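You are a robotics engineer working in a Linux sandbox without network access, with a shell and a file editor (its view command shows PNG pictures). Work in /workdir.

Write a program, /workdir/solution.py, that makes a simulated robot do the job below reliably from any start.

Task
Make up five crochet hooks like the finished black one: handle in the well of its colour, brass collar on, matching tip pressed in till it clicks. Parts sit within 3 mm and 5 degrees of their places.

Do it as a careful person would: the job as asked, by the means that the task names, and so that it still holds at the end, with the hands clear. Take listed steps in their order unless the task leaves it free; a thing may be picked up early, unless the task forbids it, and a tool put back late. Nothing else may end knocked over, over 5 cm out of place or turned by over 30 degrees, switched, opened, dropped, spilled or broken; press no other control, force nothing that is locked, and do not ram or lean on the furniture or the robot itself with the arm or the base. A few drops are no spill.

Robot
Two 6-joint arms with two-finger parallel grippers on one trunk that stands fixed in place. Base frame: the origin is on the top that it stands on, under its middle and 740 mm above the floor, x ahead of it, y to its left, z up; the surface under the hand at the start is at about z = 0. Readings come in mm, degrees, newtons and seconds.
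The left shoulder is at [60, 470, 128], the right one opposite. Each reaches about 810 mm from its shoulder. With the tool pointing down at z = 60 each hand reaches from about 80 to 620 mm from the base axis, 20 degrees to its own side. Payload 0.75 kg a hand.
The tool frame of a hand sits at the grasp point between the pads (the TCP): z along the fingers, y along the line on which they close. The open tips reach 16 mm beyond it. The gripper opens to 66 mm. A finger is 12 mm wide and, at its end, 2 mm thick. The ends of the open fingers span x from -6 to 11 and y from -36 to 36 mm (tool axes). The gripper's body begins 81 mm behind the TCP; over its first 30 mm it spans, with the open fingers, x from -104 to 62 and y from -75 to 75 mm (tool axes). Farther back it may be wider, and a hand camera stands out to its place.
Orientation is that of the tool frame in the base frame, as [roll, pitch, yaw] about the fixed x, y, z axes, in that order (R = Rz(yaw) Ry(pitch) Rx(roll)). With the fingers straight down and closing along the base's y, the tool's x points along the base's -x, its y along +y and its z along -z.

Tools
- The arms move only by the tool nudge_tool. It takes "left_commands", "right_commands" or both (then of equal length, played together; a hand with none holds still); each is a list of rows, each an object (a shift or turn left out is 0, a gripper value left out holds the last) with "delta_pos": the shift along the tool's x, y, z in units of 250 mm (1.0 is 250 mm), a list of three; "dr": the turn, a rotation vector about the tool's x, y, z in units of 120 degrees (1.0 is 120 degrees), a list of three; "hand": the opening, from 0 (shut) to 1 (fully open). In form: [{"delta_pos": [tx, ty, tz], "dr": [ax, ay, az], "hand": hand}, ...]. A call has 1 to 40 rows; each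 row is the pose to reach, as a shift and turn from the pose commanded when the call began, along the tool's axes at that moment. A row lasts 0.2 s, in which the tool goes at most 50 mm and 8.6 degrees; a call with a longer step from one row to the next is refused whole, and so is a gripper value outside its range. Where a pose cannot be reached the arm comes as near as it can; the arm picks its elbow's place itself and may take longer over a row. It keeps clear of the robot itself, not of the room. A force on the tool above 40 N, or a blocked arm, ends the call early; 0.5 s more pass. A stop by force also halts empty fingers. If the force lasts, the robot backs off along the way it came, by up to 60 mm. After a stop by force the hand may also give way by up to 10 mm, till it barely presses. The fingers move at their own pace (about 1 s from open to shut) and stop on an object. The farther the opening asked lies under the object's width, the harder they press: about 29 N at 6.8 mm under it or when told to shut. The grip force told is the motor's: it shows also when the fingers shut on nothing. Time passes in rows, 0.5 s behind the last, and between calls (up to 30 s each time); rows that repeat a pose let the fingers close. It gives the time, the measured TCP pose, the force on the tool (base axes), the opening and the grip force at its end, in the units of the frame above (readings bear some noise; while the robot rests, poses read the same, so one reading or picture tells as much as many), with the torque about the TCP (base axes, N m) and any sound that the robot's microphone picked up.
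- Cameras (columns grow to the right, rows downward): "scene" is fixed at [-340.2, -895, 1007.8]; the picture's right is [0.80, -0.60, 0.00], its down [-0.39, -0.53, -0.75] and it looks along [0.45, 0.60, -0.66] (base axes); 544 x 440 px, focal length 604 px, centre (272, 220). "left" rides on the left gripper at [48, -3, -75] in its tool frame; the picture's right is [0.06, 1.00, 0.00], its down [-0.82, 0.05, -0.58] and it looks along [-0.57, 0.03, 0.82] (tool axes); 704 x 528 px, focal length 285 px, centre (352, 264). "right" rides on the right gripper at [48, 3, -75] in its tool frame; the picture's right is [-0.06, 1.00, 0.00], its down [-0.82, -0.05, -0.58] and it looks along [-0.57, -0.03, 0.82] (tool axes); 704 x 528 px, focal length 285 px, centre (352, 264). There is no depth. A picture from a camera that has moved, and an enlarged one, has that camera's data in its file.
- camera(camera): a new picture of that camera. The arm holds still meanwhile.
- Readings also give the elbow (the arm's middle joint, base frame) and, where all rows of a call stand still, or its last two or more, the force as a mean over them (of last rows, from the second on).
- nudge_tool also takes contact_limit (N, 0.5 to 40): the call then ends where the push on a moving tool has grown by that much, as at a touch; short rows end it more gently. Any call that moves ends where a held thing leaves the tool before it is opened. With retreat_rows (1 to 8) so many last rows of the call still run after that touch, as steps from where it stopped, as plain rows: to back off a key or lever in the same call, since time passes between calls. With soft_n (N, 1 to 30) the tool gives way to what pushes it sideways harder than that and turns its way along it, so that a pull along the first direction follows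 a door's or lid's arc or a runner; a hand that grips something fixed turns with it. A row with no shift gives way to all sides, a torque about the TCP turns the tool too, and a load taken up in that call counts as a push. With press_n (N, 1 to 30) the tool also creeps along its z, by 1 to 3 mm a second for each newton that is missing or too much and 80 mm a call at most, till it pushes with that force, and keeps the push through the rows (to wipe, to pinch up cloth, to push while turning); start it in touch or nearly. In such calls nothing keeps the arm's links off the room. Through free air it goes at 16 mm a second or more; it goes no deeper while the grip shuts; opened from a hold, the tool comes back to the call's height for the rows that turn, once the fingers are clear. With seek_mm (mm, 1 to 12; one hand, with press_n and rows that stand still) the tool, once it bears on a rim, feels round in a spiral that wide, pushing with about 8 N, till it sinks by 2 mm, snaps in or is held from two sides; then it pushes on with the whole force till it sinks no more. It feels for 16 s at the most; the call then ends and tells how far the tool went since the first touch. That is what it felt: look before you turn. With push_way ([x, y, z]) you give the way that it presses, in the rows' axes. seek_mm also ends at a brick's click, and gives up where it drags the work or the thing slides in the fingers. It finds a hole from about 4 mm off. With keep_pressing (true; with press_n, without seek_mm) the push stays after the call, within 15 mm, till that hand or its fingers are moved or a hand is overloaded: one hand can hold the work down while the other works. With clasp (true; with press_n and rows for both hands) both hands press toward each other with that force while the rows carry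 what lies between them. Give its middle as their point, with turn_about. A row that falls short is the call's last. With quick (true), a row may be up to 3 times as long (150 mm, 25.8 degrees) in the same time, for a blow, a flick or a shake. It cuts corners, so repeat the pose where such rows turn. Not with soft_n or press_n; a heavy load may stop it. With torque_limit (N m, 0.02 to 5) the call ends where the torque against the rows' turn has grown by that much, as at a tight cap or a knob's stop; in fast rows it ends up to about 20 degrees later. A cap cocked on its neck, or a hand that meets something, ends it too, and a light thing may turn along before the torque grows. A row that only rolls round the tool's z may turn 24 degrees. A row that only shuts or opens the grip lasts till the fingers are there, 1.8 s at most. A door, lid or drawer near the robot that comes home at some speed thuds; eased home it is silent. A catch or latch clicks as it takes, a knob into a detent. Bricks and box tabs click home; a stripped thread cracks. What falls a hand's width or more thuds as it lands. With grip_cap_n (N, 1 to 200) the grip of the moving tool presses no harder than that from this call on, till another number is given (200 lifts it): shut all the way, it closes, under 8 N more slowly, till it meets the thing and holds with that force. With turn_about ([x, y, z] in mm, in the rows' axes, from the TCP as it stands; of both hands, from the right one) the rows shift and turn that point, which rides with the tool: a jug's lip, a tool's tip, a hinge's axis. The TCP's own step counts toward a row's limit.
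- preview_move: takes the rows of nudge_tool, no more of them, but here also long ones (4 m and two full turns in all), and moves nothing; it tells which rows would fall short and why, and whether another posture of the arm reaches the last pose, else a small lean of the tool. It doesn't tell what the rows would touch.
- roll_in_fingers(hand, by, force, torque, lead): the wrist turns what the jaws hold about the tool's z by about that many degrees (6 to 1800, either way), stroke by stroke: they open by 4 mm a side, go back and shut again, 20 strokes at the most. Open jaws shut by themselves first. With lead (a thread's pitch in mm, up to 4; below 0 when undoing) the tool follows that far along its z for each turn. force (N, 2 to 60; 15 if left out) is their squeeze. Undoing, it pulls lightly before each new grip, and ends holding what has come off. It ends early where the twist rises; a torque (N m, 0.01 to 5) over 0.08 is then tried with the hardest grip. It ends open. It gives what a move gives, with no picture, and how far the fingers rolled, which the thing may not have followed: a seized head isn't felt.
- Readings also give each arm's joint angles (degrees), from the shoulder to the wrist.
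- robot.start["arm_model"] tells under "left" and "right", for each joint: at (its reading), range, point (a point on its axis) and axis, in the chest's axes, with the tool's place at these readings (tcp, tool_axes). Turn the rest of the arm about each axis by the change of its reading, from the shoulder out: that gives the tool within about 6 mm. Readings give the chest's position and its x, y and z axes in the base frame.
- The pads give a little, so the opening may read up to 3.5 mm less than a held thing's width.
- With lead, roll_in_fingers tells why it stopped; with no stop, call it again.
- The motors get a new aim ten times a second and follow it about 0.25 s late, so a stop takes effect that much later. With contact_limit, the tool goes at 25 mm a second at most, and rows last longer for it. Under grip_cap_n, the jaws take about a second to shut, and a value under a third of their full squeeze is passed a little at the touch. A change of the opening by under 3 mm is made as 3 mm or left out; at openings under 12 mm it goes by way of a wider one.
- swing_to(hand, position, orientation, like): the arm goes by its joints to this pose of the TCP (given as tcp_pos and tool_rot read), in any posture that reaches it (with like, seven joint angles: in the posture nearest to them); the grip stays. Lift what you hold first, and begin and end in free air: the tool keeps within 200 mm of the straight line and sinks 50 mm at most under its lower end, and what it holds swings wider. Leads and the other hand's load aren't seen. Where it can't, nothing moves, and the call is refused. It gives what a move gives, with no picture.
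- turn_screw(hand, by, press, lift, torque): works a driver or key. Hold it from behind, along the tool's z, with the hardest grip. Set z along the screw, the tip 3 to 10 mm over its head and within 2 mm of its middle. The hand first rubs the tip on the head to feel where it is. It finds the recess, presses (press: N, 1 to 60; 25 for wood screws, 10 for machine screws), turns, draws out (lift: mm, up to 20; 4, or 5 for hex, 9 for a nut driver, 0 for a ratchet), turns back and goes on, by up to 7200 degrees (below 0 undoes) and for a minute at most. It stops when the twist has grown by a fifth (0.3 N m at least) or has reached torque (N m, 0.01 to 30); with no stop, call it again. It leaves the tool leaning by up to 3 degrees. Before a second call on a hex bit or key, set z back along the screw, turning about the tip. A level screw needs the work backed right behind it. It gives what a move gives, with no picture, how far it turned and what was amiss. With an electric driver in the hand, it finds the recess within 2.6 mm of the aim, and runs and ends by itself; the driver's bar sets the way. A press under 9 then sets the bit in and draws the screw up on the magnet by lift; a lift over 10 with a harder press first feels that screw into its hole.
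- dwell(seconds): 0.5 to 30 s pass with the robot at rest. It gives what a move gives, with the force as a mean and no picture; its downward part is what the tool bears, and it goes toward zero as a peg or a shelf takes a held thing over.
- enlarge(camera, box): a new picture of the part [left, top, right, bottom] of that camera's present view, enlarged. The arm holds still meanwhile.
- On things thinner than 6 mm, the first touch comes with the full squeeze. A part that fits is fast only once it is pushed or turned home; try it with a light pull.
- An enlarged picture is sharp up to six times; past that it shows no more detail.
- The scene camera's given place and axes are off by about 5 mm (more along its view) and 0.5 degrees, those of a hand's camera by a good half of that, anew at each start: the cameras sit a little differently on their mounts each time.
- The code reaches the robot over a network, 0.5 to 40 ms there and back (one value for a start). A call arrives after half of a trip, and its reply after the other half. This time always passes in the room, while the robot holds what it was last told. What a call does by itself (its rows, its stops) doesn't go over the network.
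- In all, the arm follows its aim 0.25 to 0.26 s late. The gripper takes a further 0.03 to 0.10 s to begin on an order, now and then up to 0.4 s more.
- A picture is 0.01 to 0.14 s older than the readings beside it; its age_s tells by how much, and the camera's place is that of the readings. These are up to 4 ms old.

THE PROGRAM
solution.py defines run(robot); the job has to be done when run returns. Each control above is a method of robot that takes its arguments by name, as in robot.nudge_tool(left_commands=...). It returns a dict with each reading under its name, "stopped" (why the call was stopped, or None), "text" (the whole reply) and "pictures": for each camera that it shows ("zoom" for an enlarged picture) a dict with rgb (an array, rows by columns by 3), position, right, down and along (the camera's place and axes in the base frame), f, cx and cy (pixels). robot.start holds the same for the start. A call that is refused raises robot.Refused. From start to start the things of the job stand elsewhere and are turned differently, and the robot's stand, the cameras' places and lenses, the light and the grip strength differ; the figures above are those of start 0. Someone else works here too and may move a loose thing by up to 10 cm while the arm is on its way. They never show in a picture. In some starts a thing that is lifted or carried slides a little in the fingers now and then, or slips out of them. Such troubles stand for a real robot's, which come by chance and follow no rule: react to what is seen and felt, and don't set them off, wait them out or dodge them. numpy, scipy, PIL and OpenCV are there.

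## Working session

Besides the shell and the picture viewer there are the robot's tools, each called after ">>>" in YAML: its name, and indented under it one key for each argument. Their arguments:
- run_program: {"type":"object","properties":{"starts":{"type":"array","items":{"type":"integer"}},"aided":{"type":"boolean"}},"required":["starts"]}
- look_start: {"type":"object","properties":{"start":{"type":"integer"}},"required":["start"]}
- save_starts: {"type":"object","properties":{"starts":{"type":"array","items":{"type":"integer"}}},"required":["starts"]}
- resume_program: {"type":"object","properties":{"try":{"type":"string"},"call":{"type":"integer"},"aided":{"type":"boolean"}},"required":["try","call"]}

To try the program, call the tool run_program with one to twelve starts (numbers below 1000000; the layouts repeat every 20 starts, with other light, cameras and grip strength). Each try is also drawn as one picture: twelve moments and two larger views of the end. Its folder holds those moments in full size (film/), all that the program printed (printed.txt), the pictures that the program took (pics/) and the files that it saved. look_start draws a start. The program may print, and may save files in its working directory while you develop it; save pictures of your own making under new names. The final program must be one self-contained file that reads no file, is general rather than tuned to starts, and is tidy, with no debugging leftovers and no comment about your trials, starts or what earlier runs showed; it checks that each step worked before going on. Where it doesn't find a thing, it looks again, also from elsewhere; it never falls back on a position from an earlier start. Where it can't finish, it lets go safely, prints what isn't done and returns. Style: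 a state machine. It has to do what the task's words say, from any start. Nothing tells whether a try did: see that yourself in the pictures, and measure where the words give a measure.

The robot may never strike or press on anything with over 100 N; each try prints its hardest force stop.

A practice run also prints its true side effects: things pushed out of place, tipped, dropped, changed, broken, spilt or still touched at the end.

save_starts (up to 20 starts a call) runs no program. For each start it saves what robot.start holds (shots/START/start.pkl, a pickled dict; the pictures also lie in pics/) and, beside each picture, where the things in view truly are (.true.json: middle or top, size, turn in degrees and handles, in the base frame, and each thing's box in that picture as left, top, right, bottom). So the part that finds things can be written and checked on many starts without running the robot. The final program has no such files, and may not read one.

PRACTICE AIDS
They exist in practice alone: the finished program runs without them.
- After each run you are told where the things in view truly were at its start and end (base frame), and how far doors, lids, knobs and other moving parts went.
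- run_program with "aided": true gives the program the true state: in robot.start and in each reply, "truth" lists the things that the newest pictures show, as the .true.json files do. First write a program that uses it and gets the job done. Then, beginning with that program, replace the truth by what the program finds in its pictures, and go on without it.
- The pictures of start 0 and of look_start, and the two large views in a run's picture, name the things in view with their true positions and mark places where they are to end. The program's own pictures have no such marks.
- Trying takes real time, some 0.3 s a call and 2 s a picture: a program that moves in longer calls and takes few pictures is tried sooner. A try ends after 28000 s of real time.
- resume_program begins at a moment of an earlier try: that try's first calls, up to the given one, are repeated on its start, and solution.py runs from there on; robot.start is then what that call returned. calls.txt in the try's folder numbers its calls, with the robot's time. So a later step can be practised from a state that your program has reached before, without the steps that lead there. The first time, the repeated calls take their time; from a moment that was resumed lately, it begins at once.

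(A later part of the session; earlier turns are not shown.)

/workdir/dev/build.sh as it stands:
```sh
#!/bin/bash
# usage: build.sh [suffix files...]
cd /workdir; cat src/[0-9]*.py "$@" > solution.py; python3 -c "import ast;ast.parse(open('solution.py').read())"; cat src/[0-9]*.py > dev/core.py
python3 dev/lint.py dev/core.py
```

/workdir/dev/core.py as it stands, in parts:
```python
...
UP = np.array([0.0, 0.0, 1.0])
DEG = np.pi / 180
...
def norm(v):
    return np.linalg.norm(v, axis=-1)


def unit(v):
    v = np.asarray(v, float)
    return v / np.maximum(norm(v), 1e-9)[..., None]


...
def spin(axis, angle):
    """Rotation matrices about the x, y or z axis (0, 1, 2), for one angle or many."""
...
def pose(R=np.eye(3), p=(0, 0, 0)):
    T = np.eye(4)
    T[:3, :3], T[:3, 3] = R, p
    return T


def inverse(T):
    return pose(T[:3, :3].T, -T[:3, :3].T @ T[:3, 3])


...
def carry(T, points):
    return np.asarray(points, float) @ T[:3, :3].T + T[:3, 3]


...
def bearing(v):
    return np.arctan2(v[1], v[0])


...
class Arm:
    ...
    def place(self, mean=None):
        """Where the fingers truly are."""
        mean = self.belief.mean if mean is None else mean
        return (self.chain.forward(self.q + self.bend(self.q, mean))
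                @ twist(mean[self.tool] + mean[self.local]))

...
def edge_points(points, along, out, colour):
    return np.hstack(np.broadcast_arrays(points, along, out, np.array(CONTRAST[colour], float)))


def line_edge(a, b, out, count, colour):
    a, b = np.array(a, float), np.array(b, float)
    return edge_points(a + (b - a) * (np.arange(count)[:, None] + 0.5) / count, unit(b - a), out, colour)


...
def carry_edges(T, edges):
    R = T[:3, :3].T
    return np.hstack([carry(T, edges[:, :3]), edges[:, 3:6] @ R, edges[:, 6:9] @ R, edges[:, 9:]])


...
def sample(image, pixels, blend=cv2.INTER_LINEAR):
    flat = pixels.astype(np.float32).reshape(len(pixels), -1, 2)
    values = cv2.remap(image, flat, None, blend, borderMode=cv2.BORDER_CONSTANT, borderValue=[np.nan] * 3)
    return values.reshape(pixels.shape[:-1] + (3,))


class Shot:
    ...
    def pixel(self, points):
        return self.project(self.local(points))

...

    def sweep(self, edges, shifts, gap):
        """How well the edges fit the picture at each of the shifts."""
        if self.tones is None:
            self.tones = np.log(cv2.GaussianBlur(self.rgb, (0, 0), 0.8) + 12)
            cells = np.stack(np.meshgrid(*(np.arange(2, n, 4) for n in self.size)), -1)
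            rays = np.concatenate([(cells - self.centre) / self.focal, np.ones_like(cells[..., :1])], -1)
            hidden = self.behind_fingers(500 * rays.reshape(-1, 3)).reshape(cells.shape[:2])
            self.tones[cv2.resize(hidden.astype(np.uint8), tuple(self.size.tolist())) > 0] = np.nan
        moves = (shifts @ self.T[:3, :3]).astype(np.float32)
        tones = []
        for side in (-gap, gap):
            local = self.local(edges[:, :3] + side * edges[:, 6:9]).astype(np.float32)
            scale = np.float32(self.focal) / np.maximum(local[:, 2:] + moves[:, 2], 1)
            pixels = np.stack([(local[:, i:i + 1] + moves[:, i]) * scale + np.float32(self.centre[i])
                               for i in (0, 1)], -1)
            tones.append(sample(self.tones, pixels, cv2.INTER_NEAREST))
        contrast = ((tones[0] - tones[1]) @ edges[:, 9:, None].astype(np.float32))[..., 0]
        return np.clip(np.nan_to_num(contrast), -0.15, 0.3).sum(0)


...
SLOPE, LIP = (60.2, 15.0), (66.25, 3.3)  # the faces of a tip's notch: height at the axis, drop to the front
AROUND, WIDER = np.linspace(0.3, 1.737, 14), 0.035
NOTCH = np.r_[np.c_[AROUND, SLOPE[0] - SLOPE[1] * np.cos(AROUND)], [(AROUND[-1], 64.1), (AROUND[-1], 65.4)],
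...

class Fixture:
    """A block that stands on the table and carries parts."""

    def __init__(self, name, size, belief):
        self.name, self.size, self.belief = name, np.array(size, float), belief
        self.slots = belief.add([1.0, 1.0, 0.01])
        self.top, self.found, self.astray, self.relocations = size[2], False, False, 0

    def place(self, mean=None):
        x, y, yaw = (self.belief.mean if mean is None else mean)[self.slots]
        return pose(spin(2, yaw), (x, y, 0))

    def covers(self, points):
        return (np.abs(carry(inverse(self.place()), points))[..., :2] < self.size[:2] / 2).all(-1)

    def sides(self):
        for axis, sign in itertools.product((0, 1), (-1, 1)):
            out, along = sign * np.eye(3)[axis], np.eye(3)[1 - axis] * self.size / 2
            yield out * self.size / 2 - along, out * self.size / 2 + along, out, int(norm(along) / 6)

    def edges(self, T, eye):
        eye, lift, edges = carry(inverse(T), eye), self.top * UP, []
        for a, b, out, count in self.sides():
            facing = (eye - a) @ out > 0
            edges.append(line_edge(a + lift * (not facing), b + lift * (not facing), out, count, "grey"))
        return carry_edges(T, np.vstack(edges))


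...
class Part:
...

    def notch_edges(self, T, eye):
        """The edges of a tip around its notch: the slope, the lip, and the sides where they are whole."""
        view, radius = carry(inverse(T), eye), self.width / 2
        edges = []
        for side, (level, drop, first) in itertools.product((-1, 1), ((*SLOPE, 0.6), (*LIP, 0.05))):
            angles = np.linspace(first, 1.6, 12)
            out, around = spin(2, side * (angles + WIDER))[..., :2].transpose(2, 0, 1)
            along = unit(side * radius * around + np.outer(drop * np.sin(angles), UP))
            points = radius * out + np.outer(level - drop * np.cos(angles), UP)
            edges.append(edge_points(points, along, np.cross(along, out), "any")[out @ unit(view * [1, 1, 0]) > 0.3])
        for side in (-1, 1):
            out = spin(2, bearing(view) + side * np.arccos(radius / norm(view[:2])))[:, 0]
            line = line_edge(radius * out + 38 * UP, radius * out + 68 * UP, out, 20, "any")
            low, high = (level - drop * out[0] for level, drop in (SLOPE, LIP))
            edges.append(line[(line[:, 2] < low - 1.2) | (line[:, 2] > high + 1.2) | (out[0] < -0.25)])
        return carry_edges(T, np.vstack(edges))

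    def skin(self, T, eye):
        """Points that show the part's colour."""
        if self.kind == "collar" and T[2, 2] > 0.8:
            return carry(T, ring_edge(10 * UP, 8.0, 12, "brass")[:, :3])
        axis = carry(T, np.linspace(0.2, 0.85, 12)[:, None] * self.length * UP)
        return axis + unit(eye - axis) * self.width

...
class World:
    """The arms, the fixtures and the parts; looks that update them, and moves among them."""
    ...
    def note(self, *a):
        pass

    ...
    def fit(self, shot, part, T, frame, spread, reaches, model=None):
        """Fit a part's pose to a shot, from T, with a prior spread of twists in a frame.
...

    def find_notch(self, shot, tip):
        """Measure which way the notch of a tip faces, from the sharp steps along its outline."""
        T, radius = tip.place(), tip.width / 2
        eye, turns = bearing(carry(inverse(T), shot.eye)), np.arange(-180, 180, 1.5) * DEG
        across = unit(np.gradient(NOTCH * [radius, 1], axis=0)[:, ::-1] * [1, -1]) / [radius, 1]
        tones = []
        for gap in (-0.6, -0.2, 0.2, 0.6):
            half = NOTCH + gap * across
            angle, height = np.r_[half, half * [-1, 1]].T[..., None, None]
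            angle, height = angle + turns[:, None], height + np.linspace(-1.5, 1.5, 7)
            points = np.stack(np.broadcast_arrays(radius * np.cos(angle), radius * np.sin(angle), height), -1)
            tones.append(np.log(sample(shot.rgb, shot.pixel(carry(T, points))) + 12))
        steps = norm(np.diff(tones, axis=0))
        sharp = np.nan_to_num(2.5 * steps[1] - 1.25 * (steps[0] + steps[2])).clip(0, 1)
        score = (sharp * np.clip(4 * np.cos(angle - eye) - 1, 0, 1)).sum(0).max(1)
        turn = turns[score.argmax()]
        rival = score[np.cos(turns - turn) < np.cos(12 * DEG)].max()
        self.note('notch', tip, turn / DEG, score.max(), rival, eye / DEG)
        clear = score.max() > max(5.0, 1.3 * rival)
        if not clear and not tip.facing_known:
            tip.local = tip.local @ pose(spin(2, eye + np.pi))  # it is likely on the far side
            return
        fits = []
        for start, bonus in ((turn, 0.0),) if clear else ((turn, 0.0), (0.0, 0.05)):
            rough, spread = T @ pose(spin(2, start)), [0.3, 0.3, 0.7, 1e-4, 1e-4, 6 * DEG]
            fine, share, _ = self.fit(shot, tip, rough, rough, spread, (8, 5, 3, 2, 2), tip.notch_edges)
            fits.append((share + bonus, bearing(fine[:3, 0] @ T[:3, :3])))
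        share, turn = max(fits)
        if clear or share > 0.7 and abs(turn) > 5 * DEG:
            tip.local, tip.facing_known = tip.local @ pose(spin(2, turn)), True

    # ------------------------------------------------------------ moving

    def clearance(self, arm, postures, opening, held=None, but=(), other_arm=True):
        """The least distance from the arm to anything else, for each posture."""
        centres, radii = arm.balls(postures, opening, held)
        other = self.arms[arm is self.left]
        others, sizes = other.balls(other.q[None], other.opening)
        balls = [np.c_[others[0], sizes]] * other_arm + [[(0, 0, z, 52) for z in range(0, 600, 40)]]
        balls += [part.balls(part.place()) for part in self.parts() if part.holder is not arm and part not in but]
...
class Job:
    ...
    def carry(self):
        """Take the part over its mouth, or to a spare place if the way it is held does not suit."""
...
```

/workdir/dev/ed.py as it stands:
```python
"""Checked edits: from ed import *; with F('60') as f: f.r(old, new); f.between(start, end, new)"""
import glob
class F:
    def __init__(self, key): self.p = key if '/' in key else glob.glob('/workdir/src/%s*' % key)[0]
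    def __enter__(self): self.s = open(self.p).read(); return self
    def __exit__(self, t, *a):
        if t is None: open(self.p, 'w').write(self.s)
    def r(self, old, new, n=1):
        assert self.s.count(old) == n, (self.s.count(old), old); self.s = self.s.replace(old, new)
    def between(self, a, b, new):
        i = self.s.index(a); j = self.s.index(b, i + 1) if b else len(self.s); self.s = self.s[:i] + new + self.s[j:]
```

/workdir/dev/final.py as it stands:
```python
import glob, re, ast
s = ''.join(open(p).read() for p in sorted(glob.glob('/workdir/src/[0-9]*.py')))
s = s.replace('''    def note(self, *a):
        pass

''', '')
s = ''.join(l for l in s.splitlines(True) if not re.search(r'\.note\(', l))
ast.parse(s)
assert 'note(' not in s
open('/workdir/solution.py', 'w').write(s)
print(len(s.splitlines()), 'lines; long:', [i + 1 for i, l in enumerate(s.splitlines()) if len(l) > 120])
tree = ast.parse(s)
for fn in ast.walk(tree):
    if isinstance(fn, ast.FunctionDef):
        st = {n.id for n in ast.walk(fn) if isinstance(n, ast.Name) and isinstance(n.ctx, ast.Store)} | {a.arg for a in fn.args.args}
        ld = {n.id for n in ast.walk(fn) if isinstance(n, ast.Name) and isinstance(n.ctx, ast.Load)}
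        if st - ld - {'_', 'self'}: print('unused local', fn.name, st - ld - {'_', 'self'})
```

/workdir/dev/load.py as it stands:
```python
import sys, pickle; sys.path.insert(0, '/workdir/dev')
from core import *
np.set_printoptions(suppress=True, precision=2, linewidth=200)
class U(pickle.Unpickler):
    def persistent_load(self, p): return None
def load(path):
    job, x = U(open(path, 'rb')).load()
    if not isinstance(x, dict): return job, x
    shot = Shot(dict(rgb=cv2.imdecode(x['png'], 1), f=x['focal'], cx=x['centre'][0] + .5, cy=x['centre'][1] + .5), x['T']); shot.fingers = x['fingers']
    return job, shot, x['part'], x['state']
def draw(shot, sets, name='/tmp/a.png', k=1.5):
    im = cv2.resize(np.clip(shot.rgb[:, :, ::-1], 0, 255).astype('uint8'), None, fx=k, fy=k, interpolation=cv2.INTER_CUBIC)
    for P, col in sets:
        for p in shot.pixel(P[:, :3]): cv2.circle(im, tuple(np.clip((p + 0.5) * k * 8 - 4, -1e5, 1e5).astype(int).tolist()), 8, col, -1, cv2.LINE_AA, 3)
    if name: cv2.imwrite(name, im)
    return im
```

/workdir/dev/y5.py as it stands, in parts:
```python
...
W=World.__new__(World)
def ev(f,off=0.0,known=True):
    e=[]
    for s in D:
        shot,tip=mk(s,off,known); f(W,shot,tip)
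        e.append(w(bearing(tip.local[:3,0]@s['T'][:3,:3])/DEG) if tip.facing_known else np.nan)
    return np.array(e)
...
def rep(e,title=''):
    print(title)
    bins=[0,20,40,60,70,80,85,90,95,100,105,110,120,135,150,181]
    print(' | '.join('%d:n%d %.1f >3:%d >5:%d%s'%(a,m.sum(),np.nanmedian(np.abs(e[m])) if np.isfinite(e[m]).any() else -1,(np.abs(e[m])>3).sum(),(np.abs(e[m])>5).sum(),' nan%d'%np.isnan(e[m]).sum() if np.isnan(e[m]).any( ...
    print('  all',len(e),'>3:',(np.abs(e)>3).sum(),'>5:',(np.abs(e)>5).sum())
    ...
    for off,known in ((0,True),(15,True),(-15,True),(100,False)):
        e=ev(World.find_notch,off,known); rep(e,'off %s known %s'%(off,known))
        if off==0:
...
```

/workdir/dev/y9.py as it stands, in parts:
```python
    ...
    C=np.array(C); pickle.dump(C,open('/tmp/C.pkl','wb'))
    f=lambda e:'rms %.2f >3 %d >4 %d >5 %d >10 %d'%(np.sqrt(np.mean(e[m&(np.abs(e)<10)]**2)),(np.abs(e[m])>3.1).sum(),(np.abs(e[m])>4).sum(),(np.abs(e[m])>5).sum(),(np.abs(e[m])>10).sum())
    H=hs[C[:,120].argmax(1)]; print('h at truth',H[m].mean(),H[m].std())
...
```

```bash
cd /workdir/dev; cat > /tmp/e.py <<'EOF'
from ed import *
with F('40') as f:
    f.between('AROUND, WIDER =', '\n\nclass Fixture', '''AROUND, WIDER = np.linspace(0.3, 1.737, 16), 0.035
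NOTCH = np.array([(side * (angle + WIDER), height, side * around, up) for side in (-1, 1)
                  for angle, height, around, up in
                  [(a, level - drop * np.cos(a), 1, drop * np.sin(a))
                   for (level, drop), angles in ((SLOPE, AROUND), (LIP, AROUND[1:-1:2])) for a in angles]
                  + [(AROUND[-1], height, 0, 1) for height in (63.5, 64.3, 65.1, 65.9)]])
''')
    f.between('    def notch_edges', '    def skin', '''    def notch(self, view, turns):
        """The rim of a tip's notch, for each turn: its points, its direction, and how well it shows from the view."""
        radius = self.width / 2
        angle, height, around, up = NOTCH.T[..., None, None]
        out, tangent = np.moveaxis(spin(2, angle[..., 0] + turns)[..., :2], -1, 0)
        front = out @ unit(view * [1, 1, 0])
        slope_shows = 20 * unit(spin(2, turns) @ [SLOPE[1], 0, radius]) @ unit(view - SLOPE[0] * UP)
        far_rim = np.clip(slope_shows, 0, 1) * (height[..., 0] < 56.3) * np.clip(-4 * front - 1, 0, 1)
        return radius * out + height * UP, unit(radius * around * tangent + up * UP), np.clip(4 * front - 1, far_rim, 1)

    def notch_edges(self, T, eye):
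        """The edges of a tip around its notch: the rim, and the sides where they are whole."""
        view, radius = carry(inverse(T), eye), self.width / 2
        points, along, shows = (values[:, 0] for values in self.notch(view, np.zeros(1)))
        edges = [edge_points(points, along, np.cross(along, unit(view - points)), "any")[shows > 0.2]]
        for side in (-1, 1):
            out = spin(2, bearing(view) + side * np.arccos(radius / norm(view[:2])))[:, 0]
            line = line_edge(radius * out + 38 * UP, radius * out + 68 * UP, out, 20, "any")
            low, high = (level - drop * out[0] for level, drop in (SLOPE, LIP))
            edges.append(line[(line[:, 2] < low - 1.2) | (line[:, 2] > high + 1.2) | (out[0] < -0.25)])
        return carry_edges(T, np.vstack(edges))

''')
with F('30') as f:
    f.r('''    def sweep(self''','''    def crispness(self, points, along):
        """For each point, from 0 to 1, how crisp an edge the picture has there in the given direction."""
        pixels = self.pixel(points)
        normal = unit(self.pixel(points + 0.05 * along) - pixels)[..., ::-1] * [1, -1]
        steps = norm(np.diff([np.log(sample(self.rgb, pixels + gap * normal) + 12) for gap in (-3, -1, 1, 3)], axis=0))
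        peak = np.nan_to_num(steps[1] - (steps[0] + steps[2]) / 2).clip(0)
        return peak / (peak + 0.15)

    def sweep(self''')
with F('50') as f:
    f.between('    def find_notch', '    # ------------------------------------------------------------ moving', '''    def find_notch(self, shot, tip):
        """Measure which way the notch of a tip faces, from the crisp edges along its rim."""
        T = tip.place()
        view, turns, lifts = carry(inverse(T), shot.eye), np.arange(-180, 180, 1.5) * DEG, np.linspace(-1.2, 1.2, 9)
        points, along, shows = (values[:, :, None] for values in tip.notch(view, turns))
        crisp = shot.crispness(carry(T, points + lifts[:, None] * UP), along @ T[:3, :3].T)
        score = (shows * (crisp - 0.2)).sum(0) - 2 * (lifts - 0.17) ** 2
        score -= tip.facing_known * np.minimum(np.abs(turns) / (15 * DEG), 3)[:, None]
        best, lift = np.unravel_index(score.argmax(), score.shape)
        self.note('notch', tip, turns[best] / DEG, score.max(), score[118:123].max(), bearing(view) / DEG)
        self.last = turns[best] / DEG, score.max(), score[118:123].max(), score[np.cos(turns - turns[best]) < np.cos(12 * DEG)].max(), bearing(view) / DEG
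        rough = T @ pose(spin(2, turns[best]), lifts[lift] * UP)
        fine, share, _ = self.fit(shot, tip, rough, rough, [0.2, 0.2, 0.7, 1e-4, 1e-4, 6 * DEG], (3, 2, 2), tip.notch_edges)
        self.last += share,
        tip.local, tip.facing_known = tip.local @ pose(spin(2, bearing(fine[:3, 0] @ T[:3, :3]))), True

''')
EOF
cp /tmp/e.py e_tmp.py; python3 e_tmp.py; ./build.sh; cat > y10.py <<'EOF'
from y5 import *
R={}
for off,known in ((0,True),(20,True),(-20,True),(100,False)):
    rows=[]
    def f(W,shot,tip): World.find_notch(W,shot,tip); rows.append(W.last)
    e=ev(f,off,known); rep(e,'off %s known %s'%(off,known)); R[off]=np.c_[e,rows]
pickle.dump(R,open('/tmp/R.pkl','wb'))
for off,r in R.items():
    ok=np.abs(r[:,0])<5
    print(off,'rms %.2f'%np.sqrt(np.mean(r[ok&(eye<140),0]**2)))
    for a,b in ((0,120),(120,135),(135,145),(145,155),(155,181)):
        m=(eye>=a)&(eye<b)
        for name,k in (('ok',m&ok),('bad',m&~ok)):
            if k.any(): print('  ',a,name,k.sum(),'score',np.percentile(r[k,2],[0,5,50,95,100]),'margin',np.percentile(r[k,2]-r[k,4],[0,5,50,100]),'share',np.percentile(r[k,6],[0,5,50,100]))
EOF
python3 y10.py
```

```text
off 0 known True
0:n48 0.8 >3:0 >5:0 | 20:n45 1.1 >3:3 >5:0 | 40:n105 0.8 >3:3 >5:0 | 60:n36 1.0 >3:0 >5:0 | 70:n47 0.7 >3:0 >5:0 | 80:n18 0.9 >3:0 >5:0 | 85:n14 1.2 >3:0 >5:0 | 90:n13 0.8 >3:0 >5:0 | 95:n21 0.9 >3:0 >5:0 | 100:n15 0.5 >3:0 >5:0 | 105:n24 0.8 >3:0 >5:0 | 110:n42 1.1 >3:4 >5:0 | 120:n109 0.9 >3:2 >5:0 | 135:n17 0.8 >3:3 >5:0 | 150:n54 1.4 >3:16 >5:12
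  all 608 >3: 31 >5: 12
off 20 known True
0:n48 0.8 >3:0 >5:0 | 20:n45 1.1 >3:3 >5:0 | 40:n105 0.8 >3:4 >5:0 | 60:n36 1.0 >3:0 >5:0 | 70:n47 0.7 >3:0 >5:0 | 80:n18 1.0 >3:0 >5:0 | 85:n14 1.2 >3:0 >5:0 | 90:n13 0.8 >3:0 >5:0 | 95:n21 0.7 >3:0 >5:0 | 100:n15 0.4 >3:0 >5:0 | 105:n24 0.8 >3:0 >5:0 | 110:n42 1.2 >3:5 >5:0 | 120:n109 0.9 >3:2 >5:0 | 135:n17 0.8 >3:3 >5:0 | 150:n54 2.7 >3:26 >5:22
  all 608 >3: 43 >5: 22
off -20 known True
0:n48 0.7 >3:0 >5:0 | 20:n45 1.1 >3:2 >5:0 | 40:n105 0.8 >3:2 >5:0 | 60:n36 1.0 >3:0 >5:0 | 70:n47 0.7 >3:0 >5:0 | 80:n18 1.0 >3:0 >5:0 | 85:n14 1.2 >3:0 >5:0 | 90:n13 0.8 >3:0 >5:0 | 95:n21 0.7 >3:0 >5:0 | 100:n15 0.4 >3:0 >5:0 | 105:n24 0.8 >3:0 >5:0 | 110:n42 1.1 >3:4 >5:0 | 120:n109 0.9 >3:2 >5:0 | 135:n17 0.8 >3:3 >5:0 | 150:n54 2.3 >3:22 >5:22
  all 608 >3: 35 >5: 22
off 100 known False
0:n48 0.8 >3:0 >5:0 | 20:n45 1.1 >3:2 >5:0 | 40:n105 0.8 >3:3 >5:0 | 60:n36 1.0 >3:0 >5:0 | 70:n47 0.7 >3:0 >5:0 | 80:n18 1.0 >3:0 >5:0 | 85:n14 1.2 >3:0 >5:0 | 90:n13 0.8 >3:0 >5:0 | 95:n21 0.7 >3:0 >5:0 | 100:n15 0.4 >3:0 >5:0 | 105:n24 0.8 >3:0 >5:0 | 110:n42 1.1 >3:5 >5:0 | 120:n109 0.9 >3:2 >5:0 | 135:n17 0.8 >3:3 >5:0 | 150:n54 42.1 >3:32 >5:31
  all 608 >3: 47 >5: 31
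0 rms 1.23
   0 ok 428 score [ 5.31  6.75 12.01 16.73 18.65] margin [ 2.07  5.49  9.82 17.83] share [0.48 0.76 0.9  1.  ]
   120 ok 109 score [ 5.56  7.24  9.82 11.25 11.92] margin [ 4.48  6.66  8.77 11.97] share [0.6  0.82 0.96 1.  ]
   135 ok 6 score [5.3  5.48 6.2  8.14 8.27] margin [4.48 5.   7.14 8.49] share [0.83 0.84 0.87 0.98]
   145 ok 21 score [4.87 5.09 5.58 6.23 6.53] margin [3.18 3.33 4.67 6.48] share [0.8  0.9  0.98 1.  ]
   155 ok 32 score [0.5  0.8  3.02 5.61 5.72] margin [0.03 0.18 2.37 5.51] share [0.77 0.81 0.96 1.  ]
   155 bad 12 score [0.13 0.18 1.27 2.44 2.49] margin [0.05 0.08 0.44 1.45] share [0.61 0.64 0.84 0.97]
20 rms 1.26
   0 ok 428 score [ 4.21  5.65 10.66 15.38 18.04] margin [ 0.78  3.8   8.39 16.49] share [0.48 0.76 0.9  1.  ]
   120 ok 109 score [ 4.36  5.54  8.64  9.92 10.09] margin [ 3.25  4.66  7.17 10.17] share [0.6  0.8  0.96 1.  ]
   135 ok 6 score [3.92 4.1  5.1  6.97 7.12] margin [2.21 2.76 5.26 6.58] share [0.83 0.84 0.87 0.95]
   145 ok 21 score [3.38 3.86 4.35 4.7  5.34] margin [1.94 1.97 3.27 4.9 ] share [0.78 0.9  0.98 1.  ]
   155 ok 22 score [0.64 0.66 2.71 4.72 4.87] margin [0.   0.06 1.39 3.88] share [0.82 0.85 0.96 1.  ]
   155 bad 22 score [0.21 0.36 1.35 2.03 2.04] margin [0.02 0.09 0.42 2.17] share [0.69 0.75 0.87 1.  ]
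-20 rms 1.23
   0 ok 428 score [ 3.52  5.54 10.65 15.63 17.47] margin [ 0.89  3.8   8.67 17.02] share [0.52 0.76 0.9  1.  ]
   120 ok 109 score [ 4.81  5.85  8.62 10.11 10.77] margin [3.4  4.4  7.07 9.66] share [0.6  0.82 0.96 1.  ]
   135 ok 6 score [3.95 4.1  4.83 6.85 7.04] margin [2.76 3.19 4.85 7.17] share [0.83 0.84 0.86 0.95]
   145 ok 21 score [3.57 3.79 4.4  5.07 5.09] margin [1.58 2.12 3.7  4.34] share [0.8  0.9  0.98 1.  ]
   155 ok 22 score [0.85 0.9  2.27 4.34 4.39] margin [0.11 0.32 1.45 4.39] share [0.77 0.85 0.97 1.  ]
   155 bad 22 score [0.22 0.79 1.42 2.47 2.77] margin [0.08 0.09 0.6  2.64] share [0.58 0.69 0.85 0.95]
100 rms 1.25
   0 ok 428 score [ 4.82  6.83 12.   17.02 19.07] margin [ 0.77  3.53  7.68 15.42] share [0.52 0.76 0.9  1.  ]
   120 ok 109 score [ 5.91  7.09 10.   11.36 12.07] margin [2.04 3.56 6.02 8.56] share [0.6  0.82 0.96 1.  ]
   135 ok 6 score [5.25 5.42 6.1  8.17 8.34] margin [0.86 1.53 4.34 5.82] share [0.83 0.84 0.86 0.95]
   145 ok 21 score [4.87 5.18 5.6  6.39 6.47] margin [0.29 0.63 2.3  3.7 ] share [0.8  0.9  0.98 1.  ]
   155 ok 13 score [2.11 2.54 4.14 5.9  5.92] margin [0.03 0.08 1.33 3.47] share [0.85 0.87 0.97 1.  ]
   155 bad 31 score [1.7  1.96 3.13 5.22 5.6 ] margin [0.03 0.07 0.35 2.19] share [0.58 0.6  0.73 0.94]
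```

```bash
cd /workdir/dev; cat > e_tmp.py <<'EOF'
from ed import *
with F('50') as f:
    f.between('        score = (shows * (crisp', '    # ------------------------------------------------------------ moving', '''        doubt = np.minimum(np.abs(turns[:, None]) / (15 * DEG), 3) if tip.facing_known else 3
        score = (shows * (crisp - 0.2)).sum(0) - 2 * lifts ** 2 - doubt
        best, lift = np.unravel_index(score.argmax(), score.shape)
        self.note('notch', tip, turns[best] / DEG, score.max(), bearing(view) / DEG)
        if score.max() > 3.2:
            rough, spread = T @ pose(spin(2, turns[best]), lifts[lift] * UP), [0.2, 0.2, 0.7, 1e-4, 1e-4, 6 * DEG]
            fine = self.fit(shot, tip, rough, rough, spread, (3, 2, 2), tip.notch_edges)[0]
            tip.local, tip.facing_known = tip.local @ pose(spin(2, bearing(fine[:3, 0] @ T[:3, :3]))), True
        elif not tip.facing_known:
            tip.local = tip.local @ pose(spin(2, bearing(view) + np.pi))  # it is likely on the far side

''')
with F('40') as f:
    f.between('AROUND, WIDER =', '\n\nclass Fixture', '''AROUND = np.linspace(0.3, 1.737, 16)  # angles from the front of a notch to its floor
HALF_RIM = np.array([(angle + 0.035, level - drop * np.cos(angle), 1, drop * np.sin(angle))
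                     for (level, drop), angles in ((SLOPE, AROUND), (LIP, AROUND[1:-1:2])) for angle in angles]
                    + [(AROUND[-1] + 0.035, height, 0, 1) for height in (63.5, 64.3, 65.1, 65.9)])
NOTCH = np.r_[HALF_RIM, HALF_RIM * [-1, 1, -1, 1]]  # rows of angle and height, and of the rim's direction in these
''')
EOF
python3 e_tmp.py; ./build.sh; python3 y5.py | cut -c1-420; cd ..; python3 dev/final.py
```

```text
off 0 known True
0:n48 0.8 >3:0 >5:0 | 20:n45 1.1 >3:3 >5:0 | 40:n105 0.8 >3:2 >5:0 | 60:n36 1.0 >3:0 >5:0 | 70:n47 0.7 >3:0 >5:0 | 80:n18 0.9 >3:0 >5:0 | 85:n14 1.2 >3:0 >5:0 | 90:n13 0.8 >3:0 >5:0 | 95:n21 0.9 >3:0 >5:0 | 100:n15 0.4 >3:0 >5:0 | 105:n24 0.8 >3:0 >5:0 | 110:n42 1.1 >3:5 >5:0 | 120:n109 0.9 >3:2 >5:0 | 135:n17 0.8 >3:3 >5:0 | 150:n54 0.0 >3:2 >5:0
  all 608 >3: 17 >5: 0
[(np.int64(126), 'y', -123, np.float64(3.6)), (np.int64(252), 'b', -139, np.float64(4.3)), (np.int64(255), 'b', -132, np.float64(3.6)), (np.int64(259), 'b', -114, np.float64(4.2)), (np.int64(260), 'b', -113, np.float64(3.9)), (np.int64(366), 'g', 171, np.float64(3.5)), (np.int64(367), 'g', 170, np.float64(4.1)), (np.int64(392), 'b', 50, np.float64(4.0)), (np.int64(408), 'b', -115, np.float64(4.9))]
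off 15 known True
0:n48 0.8 >3:0 >5:0 | 20:n45 1.1 >3:3 >5:0 | 40:n105 0.8 >3:3 >5:0 | 60:n36 1.0 >3:0 >5:0 | 70:n47 0.7 >3:0 >5:0 | 80:n18 0.9 >3:0 >5:0 | 85:n14 1.2 >3:0 >5:0 | 90:n13 0.8 >3:0 >5:0 | 95:n21 0.9 >3:0 >5:0 | 100:n15 0.4 >3:0 >5:0 | 105:n24 0.8 >3:0 >5:0 | 110:n42 1.1 >3:5 >5:0 | 120:n109 0.9 >3:2 >5:0 | 135:n17 0.8 >3:3 >5:0 | 150:n54 15.0 >3:35 >5:33
  all 608 >3: 51 >5: 33
off -15 known True
0:n48 0.8 >3:0 >5:0 | 20:n45 1.1 >3:3 >5:0 | 40:n105 0.8 >3:2 >5:0 | 60:n36 1.0 >3:0 >5:0 | 70:n47 0.7 >3:0 >5:0 | 80:n18 0.9 >3:0 >5:0 | 85:n14 1.3 >3:0 >5:0 | 90:n13 0.8 >3:0 >5:0 | 95:n21 0.9 >3:0 >5:0 | 100:n15 0.5 >3:0 >5:0 | 105:n24 0.8 >3:0 >5:0 | 110:n42 1.1 >3:5 >5:0 | 120:n109 0.9 >3:2 >5:0 | 135:n17 0.8 >3:3 >5:0 | 150:n54 15.0 >3:36 >5:36
  all 608 >3: 51 >5: 36
off 100 known False
0:n48 0.7 >3:0 >5:0 | 20:n45 1.2 >3:1 >5:0 nan5 | 40:n105 0.8 >3:3 >5:0 nan1 | 60:n36 1.0 >3:0 >5:0 | 70:n47 0.7 >3:0 >5:0 | 80:n18 1.0 >3:0 >5:0 | 85:n14 1.2 >3:0 >5:0 | 90:n13 0.8 >3:0 >5:0 | 95:n21 0.7 >3:0 >5:0 | 100:n15 0.4 >3:0 >5:0 | 105:n24 0.8 >3:0 >5:0 | 110:n42 1.1 >3:5 >5:0 nan1 | 120:n109 0.9 >3:1 >5:0 nan2 | 135:n17 0.8 >3:0 >5:0 nan12 | 150:n54 -1.0 >3:0 >5:0 nan54
  all 608 >3: 10 >5: 0
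1761 lines; long: []
unused local edges {'eye'}
```

```bash
cd /workdir; python3 dev/lint.py solution.py; cp solution.py dev/final_040.py; rm -rf dev/src_040; cp -r src dev/src_040; rm -rf runs/035_* runs/036_* runs/039_*; md5sum solution.py
```

```text
1844193120fb8f850064aad258708da7  solution.py
```

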